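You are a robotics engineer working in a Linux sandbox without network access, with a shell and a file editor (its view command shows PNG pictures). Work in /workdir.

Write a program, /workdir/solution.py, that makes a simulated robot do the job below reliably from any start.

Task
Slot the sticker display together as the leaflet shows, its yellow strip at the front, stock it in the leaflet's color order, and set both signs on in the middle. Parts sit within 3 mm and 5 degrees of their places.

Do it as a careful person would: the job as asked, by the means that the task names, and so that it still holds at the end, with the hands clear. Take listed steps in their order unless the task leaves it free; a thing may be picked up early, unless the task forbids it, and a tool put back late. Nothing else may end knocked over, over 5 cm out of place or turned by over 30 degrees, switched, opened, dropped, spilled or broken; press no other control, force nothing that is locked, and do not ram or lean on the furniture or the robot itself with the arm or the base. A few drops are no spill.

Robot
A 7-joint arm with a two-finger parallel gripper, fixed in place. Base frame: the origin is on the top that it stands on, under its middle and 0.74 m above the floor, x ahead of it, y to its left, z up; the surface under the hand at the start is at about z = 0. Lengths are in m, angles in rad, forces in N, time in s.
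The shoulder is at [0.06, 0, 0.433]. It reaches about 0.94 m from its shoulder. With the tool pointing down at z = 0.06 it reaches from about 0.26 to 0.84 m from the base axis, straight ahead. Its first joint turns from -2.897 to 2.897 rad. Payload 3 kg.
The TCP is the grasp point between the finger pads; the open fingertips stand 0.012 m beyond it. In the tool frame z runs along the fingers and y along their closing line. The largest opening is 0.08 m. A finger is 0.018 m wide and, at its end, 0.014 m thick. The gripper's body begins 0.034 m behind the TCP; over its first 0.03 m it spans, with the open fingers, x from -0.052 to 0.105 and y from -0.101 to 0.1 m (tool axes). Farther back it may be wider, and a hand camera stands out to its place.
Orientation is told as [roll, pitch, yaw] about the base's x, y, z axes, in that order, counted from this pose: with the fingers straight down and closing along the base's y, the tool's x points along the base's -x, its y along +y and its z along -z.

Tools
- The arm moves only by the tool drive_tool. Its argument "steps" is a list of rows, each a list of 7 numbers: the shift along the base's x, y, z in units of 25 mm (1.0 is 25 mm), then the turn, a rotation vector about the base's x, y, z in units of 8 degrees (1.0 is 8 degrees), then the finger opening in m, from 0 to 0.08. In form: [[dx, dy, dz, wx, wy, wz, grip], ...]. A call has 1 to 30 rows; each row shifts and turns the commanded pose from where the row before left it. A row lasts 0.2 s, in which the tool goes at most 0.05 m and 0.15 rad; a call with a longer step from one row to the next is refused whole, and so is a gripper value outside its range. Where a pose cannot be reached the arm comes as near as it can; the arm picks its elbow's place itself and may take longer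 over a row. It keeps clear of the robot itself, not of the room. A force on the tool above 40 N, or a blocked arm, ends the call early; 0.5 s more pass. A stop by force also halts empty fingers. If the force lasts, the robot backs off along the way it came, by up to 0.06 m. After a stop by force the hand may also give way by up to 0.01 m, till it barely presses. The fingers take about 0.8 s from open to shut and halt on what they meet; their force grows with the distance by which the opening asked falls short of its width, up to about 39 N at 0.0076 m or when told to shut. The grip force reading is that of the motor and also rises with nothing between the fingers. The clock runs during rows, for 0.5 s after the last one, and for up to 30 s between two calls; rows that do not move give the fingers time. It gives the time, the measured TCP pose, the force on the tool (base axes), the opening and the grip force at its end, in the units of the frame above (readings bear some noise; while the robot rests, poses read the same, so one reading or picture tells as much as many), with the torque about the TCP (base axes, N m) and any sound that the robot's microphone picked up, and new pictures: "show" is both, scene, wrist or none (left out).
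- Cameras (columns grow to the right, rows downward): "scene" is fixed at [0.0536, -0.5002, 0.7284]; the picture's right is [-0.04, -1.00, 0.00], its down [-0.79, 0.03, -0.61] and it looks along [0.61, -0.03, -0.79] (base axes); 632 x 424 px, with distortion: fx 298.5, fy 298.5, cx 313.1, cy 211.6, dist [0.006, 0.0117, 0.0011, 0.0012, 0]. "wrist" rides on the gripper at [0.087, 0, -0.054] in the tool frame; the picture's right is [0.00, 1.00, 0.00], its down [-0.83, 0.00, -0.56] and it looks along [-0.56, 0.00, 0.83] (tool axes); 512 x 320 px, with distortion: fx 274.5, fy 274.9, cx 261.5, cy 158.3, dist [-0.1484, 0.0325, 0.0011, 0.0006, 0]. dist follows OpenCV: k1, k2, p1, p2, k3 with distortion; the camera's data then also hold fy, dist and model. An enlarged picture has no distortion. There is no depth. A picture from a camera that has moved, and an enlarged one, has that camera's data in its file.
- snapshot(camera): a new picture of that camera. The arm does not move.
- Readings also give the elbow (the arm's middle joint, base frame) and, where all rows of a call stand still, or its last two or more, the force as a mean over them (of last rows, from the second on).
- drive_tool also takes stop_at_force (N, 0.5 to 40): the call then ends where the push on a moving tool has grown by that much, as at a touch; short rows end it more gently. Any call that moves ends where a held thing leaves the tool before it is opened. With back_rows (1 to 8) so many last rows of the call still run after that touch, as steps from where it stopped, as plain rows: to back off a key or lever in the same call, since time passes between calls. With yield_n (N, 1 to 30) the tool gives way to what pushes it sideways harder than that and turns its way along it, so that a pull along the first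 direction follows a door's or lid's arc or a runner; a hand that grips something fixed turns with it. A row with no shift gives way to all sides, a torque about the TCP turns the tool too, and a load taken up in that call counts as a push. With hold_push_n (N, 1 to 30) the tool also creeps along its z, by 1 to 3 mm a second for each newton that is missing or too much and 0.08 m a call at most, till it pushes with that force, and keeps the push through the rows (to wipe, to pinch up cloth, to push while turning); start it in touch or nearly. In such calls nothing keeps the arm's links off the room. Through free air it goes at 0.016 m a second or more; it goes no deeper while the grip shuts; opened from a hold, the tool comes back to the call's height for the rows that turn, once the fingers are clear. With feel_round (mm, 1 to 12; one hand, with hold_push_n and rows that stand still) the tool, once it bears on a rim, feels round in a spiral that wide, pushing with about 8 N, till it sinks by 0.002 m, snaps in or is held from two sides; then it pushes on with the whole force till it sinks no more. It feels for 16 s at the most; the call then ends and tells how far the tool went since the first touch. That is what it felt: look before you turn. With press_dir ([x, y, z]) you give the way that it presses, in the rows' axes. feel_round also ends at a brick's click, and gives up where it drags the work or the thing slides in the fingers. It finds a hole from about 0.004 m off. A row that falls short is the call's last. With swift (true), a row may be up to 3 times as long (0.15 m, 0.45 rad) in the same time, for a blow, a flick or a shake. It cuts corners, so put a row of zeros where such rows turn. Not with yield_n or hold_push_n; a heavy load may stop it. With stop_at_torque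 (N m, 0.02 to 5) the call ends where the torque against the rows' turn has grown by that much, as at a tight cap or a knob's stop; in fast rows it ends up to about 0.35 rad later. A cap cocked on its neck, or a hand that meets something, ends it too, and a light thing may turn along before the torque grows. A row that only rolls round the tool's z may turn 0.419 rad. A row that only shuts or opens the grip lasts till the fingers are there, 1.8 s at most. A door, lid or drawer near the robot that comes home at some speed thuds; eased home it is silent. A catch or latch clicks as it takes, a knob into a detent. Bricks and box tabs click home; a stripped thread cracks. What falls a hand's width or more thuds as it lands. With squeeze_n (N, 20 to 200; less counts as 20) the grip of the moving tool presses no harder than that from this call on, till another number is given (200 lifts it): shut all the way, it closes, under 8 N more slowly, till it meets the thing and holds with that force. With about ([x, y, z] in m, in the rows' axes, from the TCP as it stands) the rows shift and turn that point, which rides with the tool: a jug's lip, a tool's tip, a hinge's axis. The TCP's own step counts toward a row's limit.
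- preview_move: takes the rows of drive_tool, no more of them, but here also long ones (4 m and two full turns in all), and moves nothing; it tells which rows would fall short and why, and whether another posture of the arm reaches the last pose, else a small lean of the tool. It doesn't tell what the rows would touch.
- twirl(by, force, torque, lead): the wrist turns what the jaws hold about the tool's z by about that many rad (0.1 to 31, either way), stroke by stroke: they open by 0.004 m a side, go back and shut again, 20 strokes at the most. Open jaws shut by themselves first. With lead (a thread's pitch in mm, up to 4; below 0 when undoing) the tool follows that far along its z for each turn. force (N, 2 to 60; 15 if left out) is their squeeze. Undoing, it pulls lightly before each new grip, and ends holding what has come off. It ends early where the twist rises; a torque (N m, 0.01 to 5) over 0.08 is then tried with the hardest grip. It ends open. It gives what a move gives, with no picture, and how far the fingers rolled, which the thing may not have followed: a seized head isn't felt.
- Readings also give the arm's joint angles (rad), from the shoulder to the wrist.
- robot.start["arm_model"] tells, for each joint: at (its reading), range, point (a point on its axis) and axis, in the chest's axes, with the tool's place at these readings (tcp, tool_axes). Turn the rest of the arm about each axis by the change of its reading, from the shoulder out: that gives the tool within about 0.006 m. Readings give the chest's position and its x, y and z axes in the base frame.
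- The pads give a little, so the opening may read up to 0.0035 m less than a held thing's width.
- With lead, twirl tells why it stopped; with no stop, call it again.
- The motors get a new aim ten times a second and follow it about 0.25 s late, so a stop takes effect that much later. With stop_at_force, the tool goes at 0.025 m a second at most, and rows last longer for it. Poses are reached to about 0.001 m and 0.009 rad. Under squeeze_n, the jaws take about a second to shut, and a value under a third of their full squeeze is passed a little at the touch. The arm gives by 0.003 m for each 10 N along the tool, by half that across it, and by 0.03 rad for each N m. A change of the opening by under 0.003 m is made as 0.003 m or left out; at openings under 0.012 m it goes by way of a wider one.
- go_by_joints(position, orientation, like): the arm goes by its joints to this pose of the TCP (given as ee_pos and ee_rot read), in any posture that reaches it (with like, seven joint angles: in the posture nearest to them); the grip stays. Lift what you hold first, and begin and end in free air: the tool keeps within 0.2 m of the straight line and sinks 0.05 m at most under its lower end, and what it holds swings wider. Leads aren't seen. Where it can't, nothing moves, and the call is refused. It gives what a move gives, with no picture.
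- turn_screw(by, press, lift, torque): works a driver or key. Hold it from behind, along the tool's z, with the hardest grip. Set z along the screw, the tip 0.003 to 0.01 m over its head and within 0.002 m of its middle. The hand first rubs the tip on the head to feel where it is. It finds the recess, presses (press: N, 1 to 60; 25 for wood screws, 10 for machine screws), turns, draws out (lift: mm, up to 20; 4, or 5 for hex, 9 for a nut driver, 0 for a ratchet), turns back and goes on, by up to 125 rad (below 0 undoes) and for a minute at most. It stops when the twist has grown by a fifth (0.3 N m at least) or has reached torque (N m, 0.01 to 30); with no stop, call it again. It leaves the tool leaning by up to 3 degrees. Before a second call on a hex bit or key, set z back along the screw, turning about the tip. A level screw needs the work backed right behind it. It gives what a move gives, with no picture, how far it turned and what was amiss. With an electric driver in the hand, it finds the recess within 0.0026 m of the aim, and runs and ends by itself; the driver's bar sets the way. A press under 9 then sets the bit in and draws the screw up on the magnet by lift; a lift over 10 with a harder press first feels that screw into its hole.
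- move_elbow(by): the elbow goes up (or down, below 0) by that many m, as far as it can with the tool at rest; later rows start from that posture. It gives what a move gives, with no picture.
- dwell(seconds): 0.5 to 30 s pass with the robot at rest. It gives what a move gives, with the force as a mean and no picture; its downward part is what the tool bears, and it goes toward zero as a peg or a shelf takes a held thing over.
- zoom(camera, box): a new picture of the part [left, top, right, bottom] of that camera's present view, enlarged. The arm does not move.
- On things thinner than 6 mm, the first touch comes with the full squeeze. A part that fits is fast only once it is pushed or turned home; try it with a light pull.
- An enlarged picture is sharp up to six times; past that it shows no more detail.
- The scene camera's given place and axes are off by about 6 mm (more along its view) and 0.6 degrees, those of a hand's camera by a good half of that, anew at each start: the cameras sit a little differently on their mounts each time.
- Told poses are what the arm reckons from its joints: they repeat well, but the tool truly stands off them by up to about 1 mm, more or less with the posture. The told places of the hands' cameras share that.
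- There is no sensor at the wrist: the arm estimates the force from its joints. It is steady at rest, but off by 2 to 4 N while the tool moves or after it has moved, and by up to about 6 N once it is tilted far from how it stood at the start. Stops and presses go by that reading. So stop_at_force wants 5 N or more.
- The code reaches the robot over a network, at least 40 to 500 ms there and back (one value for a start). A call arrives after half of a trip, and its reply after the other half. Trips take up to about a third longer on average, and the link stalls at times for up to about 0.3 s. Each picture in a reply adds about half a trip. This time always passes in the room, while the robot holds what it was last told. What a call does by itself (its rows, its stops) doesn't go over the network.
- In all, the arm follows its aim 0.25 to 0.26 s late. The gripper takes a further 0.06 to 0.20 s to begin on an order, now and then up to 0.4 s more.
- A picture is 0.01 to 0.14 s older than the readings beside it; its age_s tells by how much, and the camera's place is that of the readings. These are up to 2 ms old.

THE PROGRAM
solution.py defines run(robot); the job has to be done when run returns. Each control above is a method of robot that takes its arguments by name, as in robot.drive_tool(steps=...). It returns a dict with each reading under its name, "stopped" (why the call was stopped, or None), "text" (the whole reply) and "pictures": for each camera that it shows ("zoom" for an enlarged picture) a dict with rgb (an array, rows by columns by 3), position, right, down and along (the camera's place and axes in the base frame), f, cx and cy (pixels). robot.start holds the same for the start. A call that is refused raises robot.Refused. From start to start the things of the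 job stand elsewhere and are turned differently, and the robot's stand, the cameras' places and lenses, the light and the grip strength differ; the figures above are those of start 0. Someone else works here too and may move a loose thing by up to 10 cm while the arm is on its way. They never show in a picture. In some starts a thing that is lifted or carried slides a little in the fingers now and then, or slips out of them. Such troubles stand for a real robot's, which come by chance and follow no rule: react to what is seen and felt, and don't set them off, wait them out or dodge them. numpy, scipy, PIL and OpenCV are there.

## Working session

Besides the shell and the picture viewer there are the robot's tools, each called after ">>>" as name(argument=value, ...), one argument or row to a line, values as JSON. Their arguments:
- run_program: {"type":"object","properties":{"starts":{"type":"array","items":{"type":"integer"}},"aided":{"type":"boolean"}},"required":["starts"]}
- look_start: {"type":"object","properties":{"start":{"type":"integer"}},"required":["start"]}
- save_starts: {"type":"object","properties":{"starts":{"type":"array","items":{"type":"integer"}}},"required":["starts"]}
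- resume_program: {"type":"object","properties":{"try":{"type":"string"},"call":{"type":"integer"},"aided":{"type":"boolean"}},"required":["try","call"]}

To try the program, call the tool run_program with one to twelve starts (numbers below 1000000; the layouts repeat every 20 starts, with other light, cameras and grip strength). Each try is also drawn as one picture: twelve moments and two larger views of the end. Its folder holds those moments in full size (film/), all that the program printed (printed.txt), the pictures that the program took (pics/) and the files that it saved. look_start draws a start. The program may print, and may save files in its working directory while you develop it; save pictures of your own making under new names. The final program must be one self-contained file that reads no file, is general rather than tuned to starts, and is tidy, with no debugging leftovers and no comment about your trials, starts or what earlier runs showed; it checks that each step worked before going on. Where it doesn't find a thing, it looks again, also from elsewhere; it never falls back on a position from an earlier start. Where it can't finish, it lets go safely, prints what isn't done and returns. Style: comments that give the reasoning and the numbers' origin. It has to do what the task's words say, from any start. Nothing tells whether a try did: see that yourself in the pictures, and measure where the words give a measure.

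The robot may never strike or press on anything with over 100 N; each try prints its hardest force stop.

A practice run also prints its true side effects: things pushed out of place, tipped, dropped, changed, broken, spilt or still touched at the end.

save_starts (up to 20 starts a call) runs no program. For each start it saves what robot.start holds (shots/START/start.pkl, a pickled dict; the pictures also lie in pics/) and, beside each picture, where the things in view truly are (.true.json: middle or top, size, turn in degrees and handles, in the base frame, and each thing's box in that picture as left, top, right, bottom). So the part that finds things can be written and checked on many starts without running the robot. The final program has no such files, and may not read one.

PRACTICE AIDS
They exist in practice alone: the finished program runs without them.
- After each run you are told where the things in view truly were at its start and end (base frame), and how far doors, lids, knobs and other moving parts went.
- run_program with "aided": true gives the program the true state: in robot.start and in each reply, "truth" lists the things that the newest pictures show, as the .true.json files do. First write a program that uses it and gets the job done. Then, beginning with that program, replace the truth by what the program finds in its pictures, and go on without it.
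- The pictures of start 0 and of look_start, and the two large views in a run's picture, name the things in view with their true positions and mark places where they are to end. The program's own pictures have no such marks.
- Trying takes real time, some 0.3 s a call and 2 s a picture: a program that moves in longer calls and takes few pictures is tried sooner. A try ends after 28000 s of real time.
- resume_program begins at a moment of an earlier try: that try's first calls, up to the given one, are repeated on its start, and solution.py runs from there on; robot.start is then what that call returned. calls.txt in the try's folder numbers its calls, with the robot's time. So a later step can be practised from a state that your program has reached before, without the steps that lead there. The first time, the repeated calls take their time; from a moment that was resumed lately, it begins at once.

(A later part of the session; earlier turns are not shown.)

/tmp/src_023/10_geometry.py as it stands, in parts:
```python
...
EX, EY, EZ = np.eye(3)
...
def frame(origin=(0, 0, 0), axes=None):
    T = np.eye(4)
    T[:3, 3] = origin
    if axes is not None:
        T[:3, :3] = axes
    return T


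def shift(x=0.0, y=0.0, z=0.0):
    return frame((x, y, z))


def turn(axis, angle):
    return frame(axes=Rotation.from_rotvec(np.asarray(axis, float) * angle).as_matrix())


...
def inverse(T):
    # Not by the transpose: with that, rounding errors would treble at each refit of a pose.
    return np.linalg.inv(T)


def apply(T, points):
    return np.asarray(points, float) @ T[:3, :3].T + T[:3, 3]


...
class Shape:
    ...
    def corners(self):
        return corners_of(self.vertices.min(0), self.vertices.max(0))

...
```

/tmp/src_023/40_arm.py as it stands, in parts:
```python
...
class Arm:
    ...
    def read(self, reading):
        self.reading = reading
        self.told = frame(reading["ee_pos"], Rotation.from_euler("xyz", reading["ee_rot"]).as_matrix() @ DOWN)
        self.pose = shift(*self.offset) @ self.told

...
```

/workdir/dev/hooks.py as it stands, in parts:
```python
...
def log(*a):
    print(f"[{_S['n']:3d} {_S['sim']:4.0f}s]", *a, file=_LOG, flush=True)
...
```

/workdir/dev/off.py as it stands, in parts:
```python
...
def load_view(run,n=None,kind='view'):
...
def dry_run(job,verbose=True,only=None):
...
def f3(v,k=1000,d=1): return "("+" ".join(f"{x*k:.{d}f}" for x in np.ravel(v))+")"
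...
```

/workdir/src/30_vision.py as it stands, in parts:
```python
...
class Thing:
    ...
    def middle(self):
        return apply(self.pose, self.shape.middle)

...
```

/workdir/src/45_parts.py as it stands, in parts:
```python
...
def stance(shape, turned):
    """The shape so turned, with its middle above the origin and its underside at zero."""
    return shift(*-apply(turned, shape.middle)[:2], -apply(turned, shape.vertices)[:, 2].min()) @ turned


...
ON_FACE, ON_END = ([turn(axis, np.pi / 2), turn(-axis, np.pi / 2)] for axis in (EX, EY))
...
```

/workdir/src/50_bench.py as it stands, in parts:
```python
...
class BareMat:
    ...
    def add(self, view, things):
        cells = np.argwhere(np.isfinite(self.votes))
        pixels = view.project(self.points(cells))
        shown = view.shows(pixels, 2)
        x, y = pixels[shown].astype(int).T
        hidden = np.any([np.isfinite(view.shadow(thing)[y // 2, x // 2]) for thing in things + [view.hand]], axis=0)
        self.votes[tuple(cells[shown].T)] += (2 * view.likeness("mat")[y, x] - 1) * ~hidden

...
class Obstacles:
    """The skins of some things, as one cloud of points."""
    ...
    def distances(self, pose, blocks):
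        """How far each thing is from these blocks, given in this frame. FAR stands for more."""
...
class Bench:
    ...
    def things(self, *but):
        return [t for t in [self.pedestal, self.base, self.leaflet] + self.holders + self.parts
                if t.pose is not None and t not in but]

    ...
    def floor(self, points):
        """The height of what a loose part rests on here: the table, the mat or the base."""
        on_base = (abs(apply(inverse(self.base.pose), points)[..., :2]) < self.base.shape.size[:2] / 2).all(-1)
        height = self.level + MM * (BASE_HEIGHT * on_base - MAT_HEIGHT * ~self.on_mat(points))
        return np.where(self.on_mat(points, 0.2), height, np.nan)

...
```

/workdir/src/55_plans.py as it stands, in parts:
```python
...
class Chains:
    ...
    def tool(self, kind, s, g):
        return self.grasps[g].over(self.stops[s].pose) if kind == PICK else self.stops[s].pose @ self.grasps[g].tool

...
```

```bash
cd /workdir && cat dev/hooks.py dev/off.py /tmp/dry.py; cat dev/ed.py; cat build.sh
```

```text
# ---- dev hooks (not part of the final program)
import time as _time, pickle as _pickle, traceback as _tb, os as _os, json as _json
_CFG = _json.load(open('/workdir/dev/cfg.json'))
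_LOG = open("log.txt", "w")
_S = dict(n=0, truth=[], job=None, t0=_time.time(), k=0, sim=0)
class _Stop(BaseException): pass
def log(*a):
    print(f"[{_S['n']:3d} {_S['sim']:4.0f}s]", *a, file=_LOG, flush=True)
def _f(v, k=1000, d=1):
    return "(" + " ".join(f"{x*k:.{d}f}" for x in np.ravel(v)) + ")"
def _six(T):
    s = untwist(T); return _f(s[:3]) + _f(s[3:], 1 / DEG)
class _Robot:
    def __init__(self, r, start): self.r = r; self.start = start; self.Refused = r.Refused
    def __getattr__(self, name):
        fn = getattr(self.r, name)
        def call(**kw):
            if _time.time() - _S['t0'] > _CFG['real']: raise _Stop('watchdog')
            if _S['n'] - _S.get('n0', 0) >= _CFG.get('calls', 1e9): raise _Stop('calls')
            out = fn(**kw); _S['n'] += 1; _S['sim'] = out.get('time_s', _S['sim'])
            if out.get('truth'): _S['truth'] = out['truth']
            if name == 'drive_tool':
                _S['text'] = out['text']
                if out['stopped'] and 'stop_at_force' not in kw or out['stopped'] and 'force' not in str(out['stopped']) and 'touch' not in str(out['stopped']): log('STOPPED', out['stopped'], '|', out['text'][:300].replace('\n', ' '))
                for line in out['text'].split('\n'):
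                    if 'sound' in line.lower() or 'heard' in line.lower(): log('SOUND', line)
            return out
        return call
def _wrap(cls, name, after=None, before=None):
    fn = getattr(cls, name)
    def w(self, *a, **k):
        ctx = before(self, *a, **k) if before else None
        try: out = fn(self, *a, **k)
        except Trouble as e:
            if not getattr(e, 'logged', 0):
                log('TROUBLE in', name, ':', e); e.logged = 1
                if 'short' in str(e): log('   goal', _f(a[0][-1][:3, 3]) if name == 'move' else '', 'text', _S['text'].replace('\n', ' ')[:900])
            raise
        if after: after(self, ctx, out, *a, **k)
        return out
    setattr(cls, name, w)
def _state(self):
    return dict(gap=self.arm.gap, error=self.camera.error, gain=self.camera.gain, hand=self.arm.pose, reading={k: v for k, v in self.arm.reading.items() if k in ('ee_pos', 'ee_rot', 'finger_gap', 'time_s', 'joint angles')},
                things={t.name: t.pose for t in self.backdrop() + [self.mat] if t.name != 'holder'}, holders=[(t.shape.size[0], t.pose) for t in self.holders], owners={p.name: p.holder.pose for p in self.parts if p.holder in self.holders}, may_lie=[p.name for p in self.parts if p.may_lie], held_by=self.held_by and tuple(self.held_by), placed=[p.name for p in self.parts if p.placed],
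                held=self.held and self.held.name, bare=self.bare.votes.astype(np.float16), grasp=self.grasp, truth=_S['truth'], mount=self.mount, offset=self.arm.offset, held_gap=self.held_gap, taken_from=self.taken_from,
                sequence=[p.name for p in self.sequence], doubt=[p.name for p in self.parts if p.in_doubt], mishaps=self.mishaps, aim=self.arm.aim, last_seen={p.name: p.last_seen for p in self.parts}, grip=self.arm.grip, ceiling=self.unseen)
def _restore(job, d):
    job.by = {t.name: t for t in job.parts + [job.base, job.leaflet, job.mat, job.table, job.pedestal]}
    for name, pose in d['things'].items(): job.by[name].pose = pose
    job.holders = []
    owners = d.get('owners') or {p.name: P for p, (l, P) in zip(sorted([p for p in job.parts if p.holder], key=lambda part: -len(part.shape.specks) * part.shape.speck_area), d['holders'])}
    for n, P in owners.items(): job.by[n].holder.pose = P; job.holders.append(job.by[n].holder)
    for n in d.get('may_lie', []): job.by[n].may_lie = True
    job.held_by = d.get('held_by') and Grasp(*d['held_by'])
    for name in d['placed']: job.by[name].placed = True
    job.held = job.by[d['held']] if d['held'] else None; job.grasp = d['grasp']; job.held_gap = d.get('held_gap', d['gap']); job.taken_from = d.get('taken_from')
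    job.camera.error, job.camera.gain, job.unseen = d['error'], d['gain'], d.get('ceiling', 0.135)
    job.mount, job.arm.offset, job.arm.grip = d.get('mount', job.mount), d.get('offset', np.zeros(3)), d.get('grip', OPEN)
    job.bare.votes = d['bare'].astype(float)
    if 'sequence' in d: job.sequence = [job.by[n] for n in d['sequence']]
    for i, p in enumerate(job.sequence[9:-1]): assign(p, i // 3, 2 - i % 3)
    for n in d.get('doubt', []): job.by[n].in_doubt = True
    job.mishaps = list(d.get('mishaps', []))
    for n, v in d.get('last_seen', {}).items(): job.by[n].last_seen = v
def _dump(self, view, name):
    _pickle.dump(dict(_state(self), rgb=view.rgb.astype(np.uint8), told=view.told, f=view.f, centre=view.centre), open(f"{name}{_S['n']:03d}.pkl", "wb"))
_wrap(Bench, 'snap', lambda self, ctx, view, *a, **k: _dump(self, view, 'view'))
def _true(self, part):
    key = {'side': 'side', 'rail': 'rail', 'box': part.name.split()[0]}.get(part.name.split()[1], part.name.split()[0])
    L = _S['truth'] if isinstance(_S['truth'], list) else _S['truth'].get('things', [])
    L = [t for t in L if key in t['name'] and 'centre' in t]
    if not L or part.pose is None: return ''
    t = min(L, key=lambda t: np.linalg.norm(t['centre'] - part.middle))
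    return ' TRUE-est ' + _f(self.base.pose[:3, :3].T @ (t['centre'] - part.middle), d=0) + ' tilt %s/%.0f' % (t.get('tilt'), np.arccos(np.clip(part.pose[2, 2], -1, 1)) / DEG) + ' yaw %.0f' % ((t['yaw'] - heading(part.pose[:3, 0]) / DEG + 45) % 90 - 45)
def _track(self, before, out, part, view, *a):
    if out is False or (out and (apart(before, part.pose)[0] > 0.003 or apart(before, part.pose)[1] > 0.05)):
        log('  track', part.name, out, 'merit %.2f' % _S.get('merit', 0), _six(inverse(before) @ part.pose), _true(self, part))
_wrap(Job, 'track', _track, lambda self, part, view, *a: part.pose)
_refine = refine
def refine(*a):
    _S['merit'] = _refine(*a); return _S['merit']
_fit = fit
def fit(*a):
    out = _fit(*a); _S['share'] = out[0]; return out
_wrap(Bench, 'seek', lambda self, c, out, part, *a, **k: _S.get('started') and log('  seek', part.name, out, out and _f(part.middle), _true(self, part)))
def _sd(self, before, out, view):
    d = apart(before, self.base.pose)
    if not out or _S['share'] < 0.8 or d[0] > 0.0007 or d[1] > 0.004: log('  display', out, 'share %.2f' % _S['share'], _six(inverse(before) @ self.base.pose))
_wrap(Job, 'sight_display', _sd, lambda self, view: self.base.pose)
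def _sh(self, before, out, view):
    log('  held merit %.2f' % out, _six(inverse(before) @ self.grasp), 'gap %.1f' % (self.arm.gap * 1000), _true(self, self.held))
    if _CFG.get('scene') and self.held:
        v = View(self.robot.start['pictures']['scene'], Camera()); u = v.project(self.held.middle)
        u = np.clip(u, (66, 44), (566, 380)); box = [int(x) for x in np.r_[u - (66, 44), u + (66, 44)]]
        _dump(self, View(self.robot.zoom(camera='scene', box=box)['pictures']['zoom'], Camera()), 'scene')
_wrap(Job, 'sight_held', _sh, lambda self, view: self.grasp)
def _lower(self, c, out, goal, *a):
    T = inverse(self.base.pose); r = self.arm.reading
    log('  lower h=%.1f' % (out * 1000), 'off', _f((T[:3, :3] @ (self.held.pose[:3, 3] - goal[:3, 3]))[:2]), 'F', _f(T[:3, :3] @ r['contact_force'], 1, 0), '' if r['stopped'] else 'free', 'LIMIT' if 'limit' in str(r['stopped']) else '')
_wrap(Job, 'lower', _lower)
def _take(self, c, out, part, grasp):
    log('  took', part.name, _f(grasp.tool[:3, 3], d=0), 'w %.0f open %.0f gap %.1f lean %.0f roll %.0f price %.2f' % (grasp.width * 1000, _S['carry'].opening * 1000, self.arm.gap * 1000, lean_of(self.arm.pose) / DEG, grasp.roll / DEG, _S['carry'].price), 'r %.2f' % np.linalg.norm(self.arm.pose[:2, 3]), c)
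def _pre(self, part):
    _S['started'] = 1; log(part.name.upper(), 'real %.0f cpu %.0f j3 %.1f' % (_time.time() - _S['t0'], _time.process_time(), self.arm.reading['joint angles'][2]))
    _pickle.dump(_state(self), open(f"state{_S['n']:03d}.pkl", "wb"))
    if part.name == _CFG.get('until'): raise _Stop('until')
_wrap(Job, 'take', _take, lambda self, part, plan: _true(self, part))
_wrap(Job, 'advance', None, _pre)
_wrap(Job, 'approach', lambda self, c, out, w: (_S.update(carry=out), out is None and log('  already in place')))
_wrap(Job, 'set_down', lambda self, c, out, goal, *a: log('  parked at', _f(apply(inverse(self.base.pose), goal[:3, 3]), d=0), 'up', goal[2, :3].round(1)))
_wrap(Bench, 'lose', None, lambda self, part: log('  LOST', part.name))
_wrap(Arm, 'unwind', lambda self, c, out: log('  unwound', c, self.reading['joint angles']), lambda self: self.reading['joint angles'])
def _insp(self, c, out, part, views):
    m = frame(part.shape.middle); d = apart(self.nearest_place(part) @ m, part.pose @ m)
    log('  inspect', part.name, 'ok' if out else 'BAD', len(views), 'merit %.2f %.1f mm %.1f deg' % (_S['merit'], d[0] * 1000, d[1] / DEG), _f(apply(inverse(self.base.pose), part.pose[:3, 3]) - np.array(part.place) * MM), _true(self, part))
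_wrap(Job, 'inspect', _insp)
def _refit(self, before, out, part, view):
    if part is _S.get('taking'):
        log('  last look %.2f' % out, _six(inverse(before) @ part.pose), _true(self, part))
_wrap(Job, 'refit', _refit, lambda self, part, view: part.pose)
_wrap(Job, 'close_in', lambda *a: _S.update(taking=None), lambda self, part, plan: _S.update(taking=part))
_search = search
def search(*a, **k):
    out = _search(*a, **k); _S.setdefault('finds', []).append(round(float(out[0]), 2)); return out
_wrap(Bench, 'judge', lambda self, c, out, part, *a: log('  STUDIED', part.name, out, _S['finds'], 'own %.2f' % _S['merit'], out and ('at ' + _f(apply(inverse(self.base.pose), part.middle), d=0) + ' up %s' % part.pose[2, :3].round(2)), _true(self, part)), lambda self, *a: _S.update(finds=[], merit=0))
_wrap(Job, 'recover', None, lambda self: (_S.update(taking=None), log('  RECOVER', self.held and self.held.name)))
_wrap(Job, 'review', None, lambda self: log('REVIEW'))
_wrap(Job, 'plan', lambda self, c, out, part, *a, **k: (_time.process_time() - c > 2 or not out) and log('  plan', part.name, 'cpu %.1f' % (_time.process_time() - c), out and out.part.name), lambda *a, **k: _time.process_time())
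for _n in ('insert', 'hover', 'travel', 'move', 'find', 'make_sure_of'): _wrap(Job, _n)
# drops on purpose: cfg "drops": {part name or "box": share of the carry}
_travel = Job.travel
def _dropping(self, goal):
    want = _CFG.get('drops', {}); key = self.held and next((k for k in want if k in self.held.name and _S.setdefault('dropped', []).count(k) < want[k] and self.held.name not in _S['dropped']), None)
    if key:
        _S['dropped'] += list({key, self.held.name}); path = self.route(goal); rng = np.random.default_rng(_S['n'])
        k = int(len(path) * rng.uniform(0.15, 0.9)); self.arm.follow(path[:k + 1], pace=0.03); g = self.arm.grip
        self.arm.grip = self.arm.gap + 0.004; self.arm.follow(path[k + 1:k + 3] or path[-1:], pace=0.03); self.arm.set_grip(g)
        log('  DROPPED ON PURPOSE', self.held.name, 'from %.0f mm' % ((self.underside(self.arm.pose) - self.level) * 1000)); self.check_hold()
    _travel(self, goal)
Job.travel = _dropping
_run = run
def run(robot):
    start = robot.start
    if 'arm_model' not in start or start['time_s'] > 1:
        def _when(folder, n): return float([l for l in open(f'{folder}/calls.txt') if l.split()[0] == str(n)][0].split()[1])
        folder, n = min(_CFG['resume'], key=lambda r: abs(_when(*r) - start['time_s'])); _S['n'] = n; _S['n0'] = n
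        log('RESUMED', folder, n, start.get('time_s'), start.get('joint angles'))
        start = _pickle.load(open(f'{folder}/start.pkl', 'rb'))
        f = f'{folder}/state{n:03d}.pkl'
        d = _pickle.load(open(f if _os.path.exists(f) else f'{folder}/view{n:03d}.pkl', 'rb'))
        def prepare(job):
            _S['started'] = 1; _restore(job, d); job.arm.read(robot.start if 'ee_pos' in robot.start else dict(start, **d['reading'])); job.arm.aim = job.arm.told
        Job.prepare = prepare
    _pickle.dump(start, open('start.pkl', 'wb'))
    try: _run(_Robot(robot, start))
    except _Stop as e: log('STOP', e)
    except Exception: log(_tb.format_exc()); raise
    log('END real %.0f' % (_time.time() - _S['t0']))
# offline helpers: load solution + a saved view as a Job
import sys, os, pickle, glob, time
sys.path.insert(0,'/workdir/dev')
exec(''.join(open(f).read() for f in sorted(glob.glob('/workdir/src/*.py'))))
from util import save
class FakeRobot:
    def __init__(s,start): s.start=start
_h=open('/workdir/dev/hooks.py').read(); exec(_h[_h.index('def _restore'):_h.index('def _dump')])
def load_view(run,n=None,kind='view'):
    d0=glob.glob(f'/workdir/runs/{run}')[0]
    f=sorted(glob.glob(d0+'/view*.pkl'))[-1] if n is None else f'{d0}/{kind}{n:03d}.pkl'
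    d=pickle.load(open(f,'rb'))
    st=d0+'/start.pkl'
    job=Job(FakeRobot(pickle.load(open(st if os.path.exists(st) else f"/workdir/shots/{int(d0.split('start')[-1])%20}/start.pkl",'rb'))))
    _restore(job,d); H=d['hand']
    job.arm.read(dict(job.arm.reading,finger_gap=d['gap'])); job.arm.pose=job.arm.aim=H; job.truth=d['truth']
    if 'rgb' not in d: return job,None
    T=d['told']
    view=View(dict(rgb=d['rgb'],position=T[:3,3],right=T[:3,0],down=T[:3,1],along=T[:3,2],f=d['f'],cx=d['centre'][0],cy=d['centre'][1]),job.camera if kind=='view' else Camera(),Thing('hand',fingers_shape(round(d['gap']/MM*2)/2),H))
    return job,view
def draw(view,things,scale=2):
    im=np.clip(view.rgb,0,255).astype(np.uint8); im=cv2.resize(im,None,fx=scale,fy=scale,interpolation=cv2.INTER_CUBIC)
    for t in things:
        P,sl,off=edge_offsets(view,t,[o for o in things if o is not t],2)
        for q,o in zip((view.project(P)+.5)*scale-.5,off): cv2.circle(im,tuple(int(x) for x in np.round(q)),0,(0,255,0) if abs(o)<0.8 else (255,0,255),-1)
    return np.ascontiguousarray(im[::-1,::-1])
def dry_run(job,verbose=True,only=None):
    for w in job.sequence if only is None else [job.by[only]]:
        for k in range(7):
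            if w.placed: break
            t=time.time(); c=job.plan(w)
            if not c:
                print('   FAIL',w.name,'r %.2f'%np.linalg.norm(w.middle[:2]),f3(apply(inverse(job.base.pose),w.middle),d=0),'t %.1f'%(time.time()-t)); w.pose=job.places(w)[0]; w.placed=True; break
            part,last,goal=c.part,c.stop.kind=='home',c.stop.pose
            l=lean_of(c.grasp.over(part.pose))/DEG
            if verbose or not last or c.price>4.5 or time.time()-t>2: print('  ',w.name,'|',part.name if part is not w else '','' if last else c.stop.kind.upper()+f3(apply(inverse(job.base.pose),goal[:3,3]),d=0)+str(goal[2,:3].round(1)),f3(c.grasp.tool[:3,3],d=0),'w %.0f'%(c.grasp.width*1000),'lean %.0f %.0f'%(l,lean_of(goal@c.grasp.tool)/DEG),'roll %.0f'%(c.grasp.roll/DEG),'price %.2f open %.0f t %.1f'%(c.price-3,c.opening*1000,time.time()-t))
            if not part.carrier and not part.holder:
                cells=np.argwhere(np.isfinite(job.bare.votes)); job.bare.votes[tuple(cells[np.linalg.norm(job.bare.points(cells)-part.middle*[1,1,0],axis=1)<0.045].T)]=1
            part.pose=goal; part.placed=last
        else: print('   LOOP',w.name)
def f3(v,k=1000,d=1): return "("+" ".join(f"{x*k:.{d}f}" for x in np.ravel(v))+")"
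def six(T):
    s=untwist(T); return f3(s[:3])+f3(s[3:],1/DEG)
if __name__=='__main__':
    # off.py run scale cols n n n : overlays with the poses known at the next saved view
    run,scale,cols=sys.argv[1],int(sys.argv[2]),int(sys.argv[3]); ims=[]
    for n in sys.argv[4:]:
        job,view=load_view(run,int(n)); ims.append(draw(view,job.things(),scale) if scale>1 else np.ascontiguousarray(view.rgb.astype(np.uint8)[::-1,::-1]))
        cv2.putText(ims[-1],n,(4,14),0,0.5,(255,0,255),1)
    save('a',ims,cols)
exec(open('/workdir/dev/off.py').read().split("if __name__")[0])
for run in sys.argv[1:]:
    d0=f'/workdir/runs/{run}'; st=sorted(glob.glob(d0+'/state*.pkl'))
    if not st: print(run,'no state'); continue
    job,_=load_view(run,int(st[0][-7:-4]),'state')
    print('==',run,[p.name for p in job.parts if p.pose is None])
    if any(p.pose is None for p in job.parts): continue
    dry_run(job,os.environ.get("V"))
def sub(path, old, new, count=1):
    s=open(path).read()
    assert s.count(old)>=1, (path, old[:60])
    assert count!=1 or s.count(old)==1, ('many', path, old[:60])
    open(path,'w').write(s.replace(old,new))
def cut(path, start, end, new):
    s=open(path).read(); i=s.index(start); j=s.index(end,i) if end else len(s)
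    open(path,'w').write(s[:i]+new+s[j:])
G,K,V,A,P,B,N,J=['/workdir/src/'+f+'.py' for f in ('10_geometry','20_kit','30_vision','40_arm','45_parts','50_bench','55_plans','60_job')]
#!/bin/bash
cd /workdir
if [ "$1" = final ]; then cat src/*.py > solution.py; else cat src/*.py dev/hooks.py > solution.py; fi
python -m py_compile solution.py && python -m pyflakes solution.py 2>/dev/null; wc -l solution.py
```

```bash
cd /workdir && cat > /tmp/g1.py <<'EOF'
exec(open('/workdir/dev/off.py').read().split("if __name__")[0])
t=time.time()
job,_=load_view('023_start61',int(sorted(glob.glob('runs/023_start61/state*.pkl'))[0][-7:-4]),'state')
print('load',time.time()-t)
for n in ('low step','high step','left side','front rail','back panel','small sign','header sign'):
    p=job.by[n]; print(n,len(p.grasps))
    seen=set()
    for g in p.grasps:
        if abs(g.tool[1,1])<0.5 or abs(g.tool[0,3])>0.06:
            back=-g.tool[:3,2]
            key=(tuple(np.round(g.tool[:3,3]*1000)),tuple(np.round(back,2)+0))
            if key in seen or back[1]<-0.01 or (n.endswith('step') or 'rail' in n or 'panel' in n) and g.tool[0,3]<-0.02: continue
            seen.add(key); print('   ',f3(g.tool[:3,3],d=0),'hand toward',np.round(back,2)+0,'w',round(g.width*1000),'cost %.2f'%g.cost, 'n',sum(1 for h in p.grasps if np.allclose(h.tool[:3,2:],g.tool[:3,2:])))
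EOF
python /tmp/g1.py
```

```text
load 1.4421806335449219
low step 410
    (0 9 12) hand toward [0. 1. 0.] w 24 cost 0.59 n 2
    (0 12 12) hand toward [-0.42  0.91  0.  ] w 24 cost 0.62 n 2
    (0 12 12) hand toward [0.42 0.91 0.  ] w 24 cost 0.62 n 2
    (0 12 12) hand toward [-0.71  0.71  0.  ] w 24 cost 0.62 n 2
    (0 12 12) hand toward [0.71 0.71 0.  ] w 24 cost 0.62 n 2
    (30 9 12) hand toward [0. 1. 0.] w 24 cost 0.81 n 2
    (30 12 12) hand toward [-0.42  0.91  0.  ] w 24 cost 0.82 n 2
    (30 12 12) hand toward [0.42 0.91 0.  ] w 24 cost 0.82 n 2
    (30 12 12) hand toward [0.71 0.71 0.  ] w 24 cost 0.82 n 2
    (58 9 12) hand toward [0. 1. 0.] w 24 cost 1.09 n 2
    (58 12 12) hand toward [-0.42  0.91  0.  ] w 24 cost 1.09 n 2
    (58 12 12) hand toward [0.42 0.91 0.  ] w 24 cost 1.09 n 2
    (58 12 12) hand toward [0.71 0.71 0.  ] w 24 cost 1.09 n 2
high step 410
    (0 9 24) hand toward [0. 1. 0.] w 48 cost 0.59 n 2
    (0 12 24) hand toward [-0.42  0.91  0.  ] w 48 cost 0.62 n 2
    (0 12 24) hand toward [0.42 0.91 0.  ] w 48 cost 0.62 n 2
    (0 12 24) hand toward [-0.71  0.71  0.  ] w 48 cost 0.62 n 2
    (0 12 24) hand toward [0.71 0.71 0.  ] w 48 cost 0.62 n 2
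    (30 9 24) hand toward [0. 1. 0.] w 48 cost 0.81 n 2
    (30 12 24) hand toward [-0.42  0.91  0.  ] w 48 cost 0.82 n 2
    (30 12 24) hand toward [0.42 0.91 0.  ] w 48 cost 0.82 n 2
    (30 12 24) hand toward [0.71 0.71 0.  ] w 48 cost 0.82 n 2
    (58 9 24) hand toward [0. 1. 0.] w 48 cost 1.09 n 2
    (58 12 24) hand toward [-0.42  0.91  0.  ] w 48 cost 1.09 n 2
    (58 12 24) hand toward [0.42 0.91 0.  ] w 48 cost 1.09 n 2
    (58 12 24) hand toward [0.71 0.71 0.  ] w 48 cost 1.09 n 2
left side 60
    (15 10 43) hand toward [0. 1. 0.] w 70 cost 0.70 n 2
    (15 12 43) hand toward [ 0.    0.91 -0.42] w 70 cost 0.71 n 2
    (15 12 43) hand toward [0.   0.91 0.42] w 70 cost 0.71 n 2
    (15 13 43) hand toward [ 0.    0.71 -0.71] w 70 cost 0.71 n 2
    (15 13 43) hand toward [0.   0.71 0.71] w 70 cost 0.71 n 2
    (27 10 67) hand toward [0. 1. 0.] w 46 cost 0.83 n 2
    (27 12 67) hand toward [ 0.    0.91 -0.42] w 46 cost 0.84 n 2
    (27 12 67) hand toward [0.   0.91 0.42] w 46 cost 0.84 n 2
    (27 13 67) hand toward [ 0.    0.71 -0.71] w 46 cost 0.84 n 2
    (27 13 67) hand toward [0.   0.71 0.71] w 46 cost 0.84 n 2
    (39 10 91) hand toward [0. 1. 0.] w 21 cost 1.07 n 2
    (39 12 91) hand toward [ 0.    0.91 -0.42] w 21 cost 1.07 n 2
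    (39 12 91) hand toward [0.   0.91 0.42] w 21 cost 1.07 n 2
    (39 13 91) hand toward [ 0.    0.71 -0.71] w 21 cost 1.08 n 1
    (39 13 91) hand toward [0.   0.71 0.71] w 21 cost 1.08 n 2
front rail 160
    (72 0 23) hand toward [0.71 0.   0.71] w 5 cost 1.44 n 2
    (0 10 11) hand toward [0. 1. 0.] w 22 cost 0.60 n 2
    (0 13 11) hand toward [-0.42  0.91  0.  ] w 22 cost 0.63 n 2
    (0 13 11) hand toward [0.42 0.91 0.  ] w 22 cost 0.63 n 2
    (0 13 11) hand toward [-0.71  0.71  0.  ] w 22 cost 0.63 n 1
    (0 13 11) hand toward [0.71 0.71 0.  ] w 22 cost 0.63 n 1
    (30 10 11) hand toward [0. 1. 0.] w 22 cost 0.82 n 2
    (30 13 11) hand toward [-0.42  0.91  0.  ] w 22 cost 0.83 n 2
    (30 13 11) hand toward [0.42 0.91 0.  ] w 22 cost 0.83 n 2
    (30 13 11) hand toward [-0.71  0.71  0.  ] w 22 cost 0.83 n 1
    (30 13 11) hand toward [0.71 0.71 0.  ] w 22 cost 0.83 n 2
    (58 10 11) hand toward [0. 1. 0.] w 22 cost 1.09 n 2
    (58 13 11) hand toward [-0.42  0.91  0.  ] w 22 cost 1.09 n 2
    (58 13 11) hand toward [0.42 0.91 0.  ] w 22 cost 1.09 n 2
    (58 13 11) hand toward [-0.71  0.71  0.  ] w 22 cost 1.09 n 1
    (58 13 11) hand toward [0.71 0.71 0.  ] w 22 cost 1.09 n 2
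back panel 158
    (72 0 47) hand toward [0.71 0.   0.71] w 5 cost 1.44 n 2
    (0 10 23) hand toward [0. 1. 0.] w 46 cost 0.60 n 2
    (0 13 23) hand toward [-0.42  0.91  0.  ] w 46 cost 0.63 n 2
    (0 13 23) hand toward [0.42 0.91 0.  ] w 46 cost 0.63 n 2
    (0 13 23) hand toward [-0.71  0.71  0.  ] w 46 cost 0.63 n 1
    (0 13 23) hand toward [0.71 0.71 0.  ] w 46 cost 0.63 n 1
    (30 10 23) hand toward [0. 1. 0.] w 46 cost 0.82 n 2
    (30 13 23) hand toward [-0.42  0.91  0.  ] w 46 cost 0.83 n 2
    (30 13 23) hand toward [0.42 0.91 0.  ] w 46 cost 0.83 n 2
    (30 13 23) hand toward [-0.71  0.71  0.  ] w 46 cost 0.83 n 1
    (30 13 23) hand toward [0.71 0.71 0.  ] w 46 cost 0.83 n 2
    (58 10 23) hand toward [0. 1. 0.] w 46 cost 1.09 n 2
    (58 13 23) hand toward [-0.42  0.91  0.  ] w 46 cost 1.09 n 2
    (58 13 23) hand toward [0.42 0.91 0.  ] w 46 cost 1.09 n 2
    (58 13 23) hand toward [-0.71  0.71  0.  ] w 46 cost 1.09 n 1
    (58 13 23) hand toward [0.71 0.71 0.  ] w 46 cost 1.09 n 2
small sign 38
    (0 0 31) hand toward [0.   0.64 0.77] w 36 cost 0.00 n 2
    (0 0 31) hand toward [0.   0.34 0.94] w 36 cost 0.00 n 2
    (0 0 31) hand toward [0. 0. 1.] w 36 cost 0.00 n 2
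    (0 0 35) hand toward [0.   0.64 0.77] w 36 cost 0.30 n 2
    (0 0 35) hand toward [0.   0.34 0.94] w 36 cost 0.30 n 2
    (0 0 35) hand toward [0. 0. 1.] w 36 cost 0.30 n 4
    (0 9 22) hand toward [0. 1. 0.] w 36 cost 0.61 n 2
    (0 12 22) hand toward [0.   0.71 0.71] w 36 cost 0.63 n 2
header sign 50
    (0 9 8) hand toward [0. 1. 0.] w 30 cost 0.84 n 2
    (0 12 16) hand toward [0.   0.71 0.71] w 30 cost 0.78 n 2
```

```bash
cd /workdir && time python /tmp/dry.py 023_start61 023_start63 023_start65 023_start67 023_start70 023_start71 2>&1 | cut -c1-170
```

```text
== 023_start61 []
   small sign |  MAT(-242 117 -18)[0. 0. 1.] (0 0 35) w 3 lean 0 0 roll 0 price 0.94 open 23 t 1.0
   yellow box |   (0 0 60) w 46 lean 30 30 roll 0 price 1.89 open 63 t 0.5
   teal box |  MAT(178 87 -18)[0. 0. 1.] (0 0 60) w 17 lean 30 30 roll 0 price 1.38 open 33 t 1.8
   green box |   (0 0 63) w 17 lean 15 15 roll 0 price 1.53 open 35 t 0.5
== 023_start63 []
   low step | back panel MAT(167 17 -18)[0. 0. 1.] (12 0 42) w 5 lean 0 0 roll 0 price 0.45 open 19 t 2.4
   pink box |   (0 0 63) w 17 lean 30 30 roll 0 price 1.88 open 35 t 0.4
== 023_start65 []
   low step | back panel MAT(177 -3 -17)[0. 0. 1.] (-12 0 42) w 5 lean 0 0 roll 0 price 0.77 open 17 t 2.8
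== 023_start67 []
   small sign |  MAT(-183 107 -18)[0. 0. 1.] (0 0 35) w 3 lean 0 0 roll 0 price 1.39 open 13 t 1.5
   orange box |  MAT(229 -45 5)[-1.  0.  0.] (-18 0 5) w 17 lean 30 30 roll 0 price 1.85 open 35 t 11.0
   orange box |  MAT(-151 -32 5)[-1.  0.  0.] (-18 0 32) w 17 lean 0 0 roll 0 price 0.62 open 32 t 8.6
   orange box |  MAT(-183 107 -18)[0. 0. 1.] (0 0 60) w 17 lean 45 45 roll 0 price 2.10 open 35 t 4.1
   teal box |  MAT(208 -33 -18)[0. 0. 1.] (18 0 60) w 17 lean 30 30 roll 0 price 1.57 open 35 t 2.9
== 023_start70 []
   small sign | header sign MAT(241 82 -18)[0. 0. 1.] (0 0 76) w 3 lean 0 0 roll 0 price 0.15 open 24 t 0.8
   teal box |  MAT(193 -19 -10)[0. 1. 0.] (0 10 32) w 46 lean 15 15 roll 0 price 1.75 open 64 t 10.3
   teal box | header sign MAT(-139 -48 -18)[0. 0. 1.] (0 0 76) w 3 lean 0 0 roll 0 price 0.56 open 24 t 8.2
   teal box |  MAT(201 62 -18)[0. 0. 1.] (0 10 60) w 46 lean 45 45 roll 0 price 2.64 open 64 t 2.4
   green box |  MAT(191 92 -18)[0. 0. 1.] (0 0 60) w 46 lean 0 0 roll 0 price 0.20 open 64 t 2.3
   pink box |  MAT(201 62 -18)[0. 0. 1.] (0 0 60) w 46 lean 15 15 roll 0 price 0.77 open 64 t 1.7
== 023_start71 []
   small sign | header sign MAT(254 72 -18)[0. 0. 1.] (20 0 76) w 3 lean 0 0 roll 0 price 0.78 open 24 t 0.8
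   red box | purple box MAT(154 152 -18)[0. 0. 1.] (0 0 60) w 17 lean 0 0 roll 0 price 0.33 open 35 t 5.5
   red box |  MAT(-224 145 -9)[0. 1. 0.] (0 10 5) w 46 lean 15 15 roll 0 price 2.51 open 57 t 5.1
   red box |  MAT(-246 112 -18)[0. 0. 1.] (0 10 60) w 46 lean 45 45 roll 0 price 3.03 open 60 t 1.6
   green box |  MAT(204 2 -18)[0. 0. 1.] (0 0 60) w 46 lean 15 15 roll 0 price 0.99 open 64 t 2.4
real	2m8.342s
user	2m6.357s
sys	0m1.423s
```

```bash
cd /workdir && cat > /tmp/f1.py <<'EOF'
exec(open('/workdir/dev/off.py').read().split("if __name__")[0])
import re
def state_for(run,name):
    for l in open(f'/workdir/runs/{run}/log.txt'):
        m=re.match(r'\[\s*(\d+)\s+\d+s\] '+name.upper()+' real',l)
        if m: return int(m.group(1))
rng=np.random.default_rng(int(sys.argv[1]))
for name in sys.argv[2].split(','):
  for run in sys.argv[3:]:
    n=state_for(run,name); job,_=load_view(run,n,'state'); p=job.by[name]; p.may_lie=True
    home=p.middle.copy()
    for k in range(200):
        s=rng.uniform(0.1,0.9); spot=home*(1-s)+job.base.middle*s+rng.normal(size=3)*0.03
        st=stance(p.shape,ON_FACE[rng.integers(2)])
        T=frame([*spot[:2],0])@turn(EZ,rng.uniform(0,6.28))@st
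        pts=apply(T,p.shape.skin); fl=job.floor(pts)
        if np.ptp(fl)>0.001: continue
        T=shift(z=fl[0])@T
        if Obstacles(job.things(p,job.base)).distances(T,p.shape.corners[None,[0,-1]]).min()>0.004: break
    p.pose=T
    print('==',run,name,f3(apply(inverse(job.base.pose),p.middle),d=0),'r %.2f'%np.linalg.norm(p.middle[:2]),'room %.0f'%(1000*Obstacles(job.things(p)).distances(T,p.shape.corners[None,[0,-1]]).min()))
    dry_run(job,True,name)
EOF
(python /tmp/f1.py 1 "front rail,rear rail,back panel" 023_start61 023_start63 023_start72 > /tmp/o1 2>&1 &  python /tmp/f1.py 2 "low step,high step,left side" 023_start61 023_start63 023_start72 > /tmp/o2 2>&1; wait); cut -c1-170 /tmp/o1 /tmp/o2
```

```text
== 023_start61 front rail (-137 -13 -15) r 0.56 room 7
   front rail |  HOLDER(-37 149 71)[1.  0.1 0. ] (58 13 11) w 22 lean 45 40 roll 0 price 3.65 open 32 t 1.3
   front rail |  MAT(-252 118 -18)[0. 0. 1.] (72 0 23) w 5 lean 45 45 roll 0 price 3.69 open 24 t 1.4
   front rail |   (12 0 24) w 5 lean 0 0 roll 0 price 0.36 open 22 t 0.1
== 023_start63 front rail (-116 -55 -16) r 0.57 room 3
   front rail | green box MAT(228 -33 -18)[0. 0. 1.] (0 0 60) w 17 lean 0 0 roll 0 price 0.35 open 30 t 3.0
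   front rail |  HOLDER(-37 149 71)[1.  0.1 0. ] (58 13 11) w 22 lean 45 40 roll 0 price 3.18 open 40 t 1.5
   front rail |  MAT(-252 108 -18)[0. 0. 1.] (72 0 23) w 5 lean 45 45 roll 0 price 3.85 open 24 t 1.5
   front rail |   (12 0 24) w 5 lean 0 0 roll 0 price 0.53 open 24 t 0.2
== 023_start72 front rail (-120 -47 -16) r 0.56 room 2
   front rail | brown box MAT(197 77 -19)[0. 0. 1.] (0 0 60) w 46 lean 0 0 roll 0 price 0.24 open 64 t 4.7
   front rail |  HOLDER(-37 148 71)[1.  0.1 0. ] (58 13 11) w 22 lean 45 40 roll 0 price 3.26 open 39 t 2.9
   front rail |  MAT(-143 -13 -19)[0. 0. 1.] (72 0 23) w 5 lean 45 45 roll 0 price 3.74 open 24 t 2.4
   front rail |   (32 0 24) w 5 lean 0 0 roll 0 price 0.88 open 23 t 0.2
== 023_start61 rear rail (-153 -37 -15) r 0.58 room 8
   rear rail |  HOLDER(-102 148 71)[1.  0.1 0. ] (0 13 11) w 22 lean 45 40 roll 0 price 2.85 open 34 t 0.8
   rear rail |  MAT(-252 117 -18)[0. 0. 1.] (72 0 23) w 5 lean 45 45 roll 0 price 3.75 open 24 t 0.9
   rear rail |   (12 0 24) w 5 lean 0 0 roll 0 price 0.01 open 22 t 0.1
== 023_start63 rear rail (-138 -54 -16) r 0.56 room 18
   rear rail |  HOLDER(-38 148 71)[-1.  -0.1  0. ] (-30 -13 11) w 22 lean 45 40 roll 0 price 3.50 open 29 t 1.0
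   rear rail |  MAT(-253 116 -19)[0. 0. 1.] (-72 0 23) w 5 lean 45 45 roll 0 price 3.76 open 24 t 1.2
   rear rail |   (-12 0 24) w 5 lean 0 0 roll 0 price 0.03 open 24 t 0.1
== 023_start72 rear rail (-139 -33 -16) r 0.54 room 16
   rear rail | brown box MAT(198 77 -18)[0. 0. 1.] (0 0 60) w 46 lean 0 0 roll 0 price 0.22 open 64 t 4.5
   rear rail |  HOLDER(-239 -58 71)[-1.   0.1  0. ] (-30 13 11) w 22 lean 45 40 roll 0 price 3.34 open 33 t 2.3
   rear rail |  MAT(-142 -13 -18)[0. 0. 1.] (-72 0 23) w 5 lean 45 45 roll 0 price 3.62 open 24 t 2.0
   rear rail |   (-32 0 24) w 5 lean 0 0 roll 0 price 0.58 open 23 t 0.2
== 023_start61 back panel (-150 68 -15) r 0.49 room 10
   back panel |  DUMP(-254 140 -15)[ 0. -1.  0.] (15 -10 23) w 46 lean 0 0 roll 0 price 1.07 open 55 t 0.6
   back panel |  HOLDER(-118 160 72)[ 1.  -0.1  0. ] (30 -13 23) w 46 lean 45 40 roll 0 price 3.28 open 61 t 1.0
   back panel |  MAT(-252 127 -18)[0. 0. 1.] (72 0 47) w 5 lean 45 45 roll 0 price 3.45 open 24 t 0.5
   back panel |   (12 0 42) w 5 lean 0 0 roll 0 price 0.02 open 24 t 0.1
== 023_start63 back panel (185 19 -15) r 0.67 room 20
   FAIL back panel r 0.67 (185 19 -15) t 3.8
== 023_start72 back panel (-162 33 -15) r 0.47 room 5
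   back panel |  MAT(-227 104 -15)[0. 1. 0.] (58 10 23) w 46 lean 0 0 roll 0 price 2.09 open 56 t 1.6
   back panel |  HOLDER(-102 160 72)[1.  0.1 0. ] (0 13 23) w 46 lean 45 40 roll 0 price 3.01 open 61 t 0.7
   back panel |  MAT(-243 116 -18)[0. 0. 1.] (72 0 47) w 5 lean 45 45 roll 0 price 3.57 open 24 t 0.7
   back panel |   (12 0 42) w 5 lean 0 0 roll 0 price 0.06 open 24 t 0.1
== 023_start61 low step (26 -32 12) r 0.67 room 0
   low step |  MAT(-149 89 53)[1. 0. 0.] (0 12 12) w 24 lean 45 45 roll 0 price 2.63 open 37 t 0.9
   low step |   (0 0 24) w 24 lean 45 45 roll 0 price 1.71 open 42 t 0.2
== 023_start63 low step (-275 88 -6) r 0.40 room 15
   low step |  MAT(164 89 52)[-1.  0.  0.] (-58 -12 12) w 24 lean 45 45 roll 0 price 3.70 open 33 t 0.7
   low step |   (0 0 24) w 24 lean 45 45 roll 0 price 1.73 open 40 t 0.1
== 023_start72 low step (-27 39 12) r 0.52 room 0
   low step |  MAT(199 85 52)[-1.  0.  0.] (-30 -12 12) w 24 lean 45 45 roll 0 price 2.59 open 37 t 0.8
   low step |   (0 0 24) w 24 lean 45 45 roll 0 price 1.81 open 40 t 0.2
== 023_start61 high step (-208 114 -6) r 0.42 room 12
   high step |  MAT(-116 -70 -6)[0. 1. 0.] (0 9 24) w 48 lean 0 0 roll 0 price 1.64 open 60 t 4.3
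   high step | middle rail MAT(-223 117 -18)[0. 0. 1.] (12 0 24) w 5 lean 0 0 roll 0 price 1.33 open 12 t 2.8
   high step |  MAT(-139 -86 53)[-1.  0.  0.] (-30 12 24) w 48 lean 45 45 roll 0 price 3.89 open 55 t 0.7
   high step |   (0 0 48) w 24 lean 45 45 roll 0 price 1.63 open 42 t 0.2
== 023_start63 high step (-160 95 -6) r 0.41 room 9
   high step | right side MAT(137 117 -18)[0. 0. 1.] (22 0 76) w 6 lean 0 0 roll 0 price 0.53 open 18 t 1.3
   high step |  MAT(211 -77 53)[1. 0. 0.] (0 -12 24) w 48 lean 45 45 roll 0 price 3.35 open 55 t 1.0
   high step |   (0 0 48) w 24 lean 45 45 roll 0 price 1.70 open 35 t 0.2
== 023_start72 high step (-256 114 -6) r 0.38 room 7
   high step |  MAT(211 100 53)[1. 0. 0.] (30 12 24) w 48 lean 45 45 roll 0 price 3.17 open 60 t 0.8
   high step |   (0 0 48) w 24 lean 45 45 roll 0 price 1.83 open 38 t 0.2
== 023_start61 left side (-55 54 -24) r 0.55 room 3
   left side | right side MAT(-253 107 -18)[0. 0. 1.] (22 0 76) w 6 lean 0 0 roll 0 price 0.43 open 24 t 0.7
   left side |  DUMP(246 -3 -15)[0. 1. 0.] (35 37 93) w 30 lean 0 0 roll 0 price 1.75 open 42 t 0.4
   left side | blue box MAT(77 107 -18)[0. 0. 1.] (0 0 60) w 17 lean 0 0 roll 0 price 0.41 open 30 t 1.3
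   left side | pink box MAT(127 167 -18)[0. 0. 1.] (-18 0 60) w 17 lean 0 0 roll 0 price 0.66 open 30 t 2.0
   left side | header sign MAT(-273 77 -18)[0. 0. 1.] (0 0 76) w 3 lean 0 0 roll 0 price 0.72 open 24 t 1.1
   left side |   (15 13 43) w 70 lean 45 45 roll 0 price 2.41 open 80 t 0.1
== 023_start63 left side (11 -76 -23) r 0.64 room 2
   FAIL left side r 0.64 (11 -76 -23) t 0.4
== 023_start72 left side (-40 122 -24) r 0.45 room 3
   FAIL left side r 0.45 (-40 122 -24) t 0.5
```

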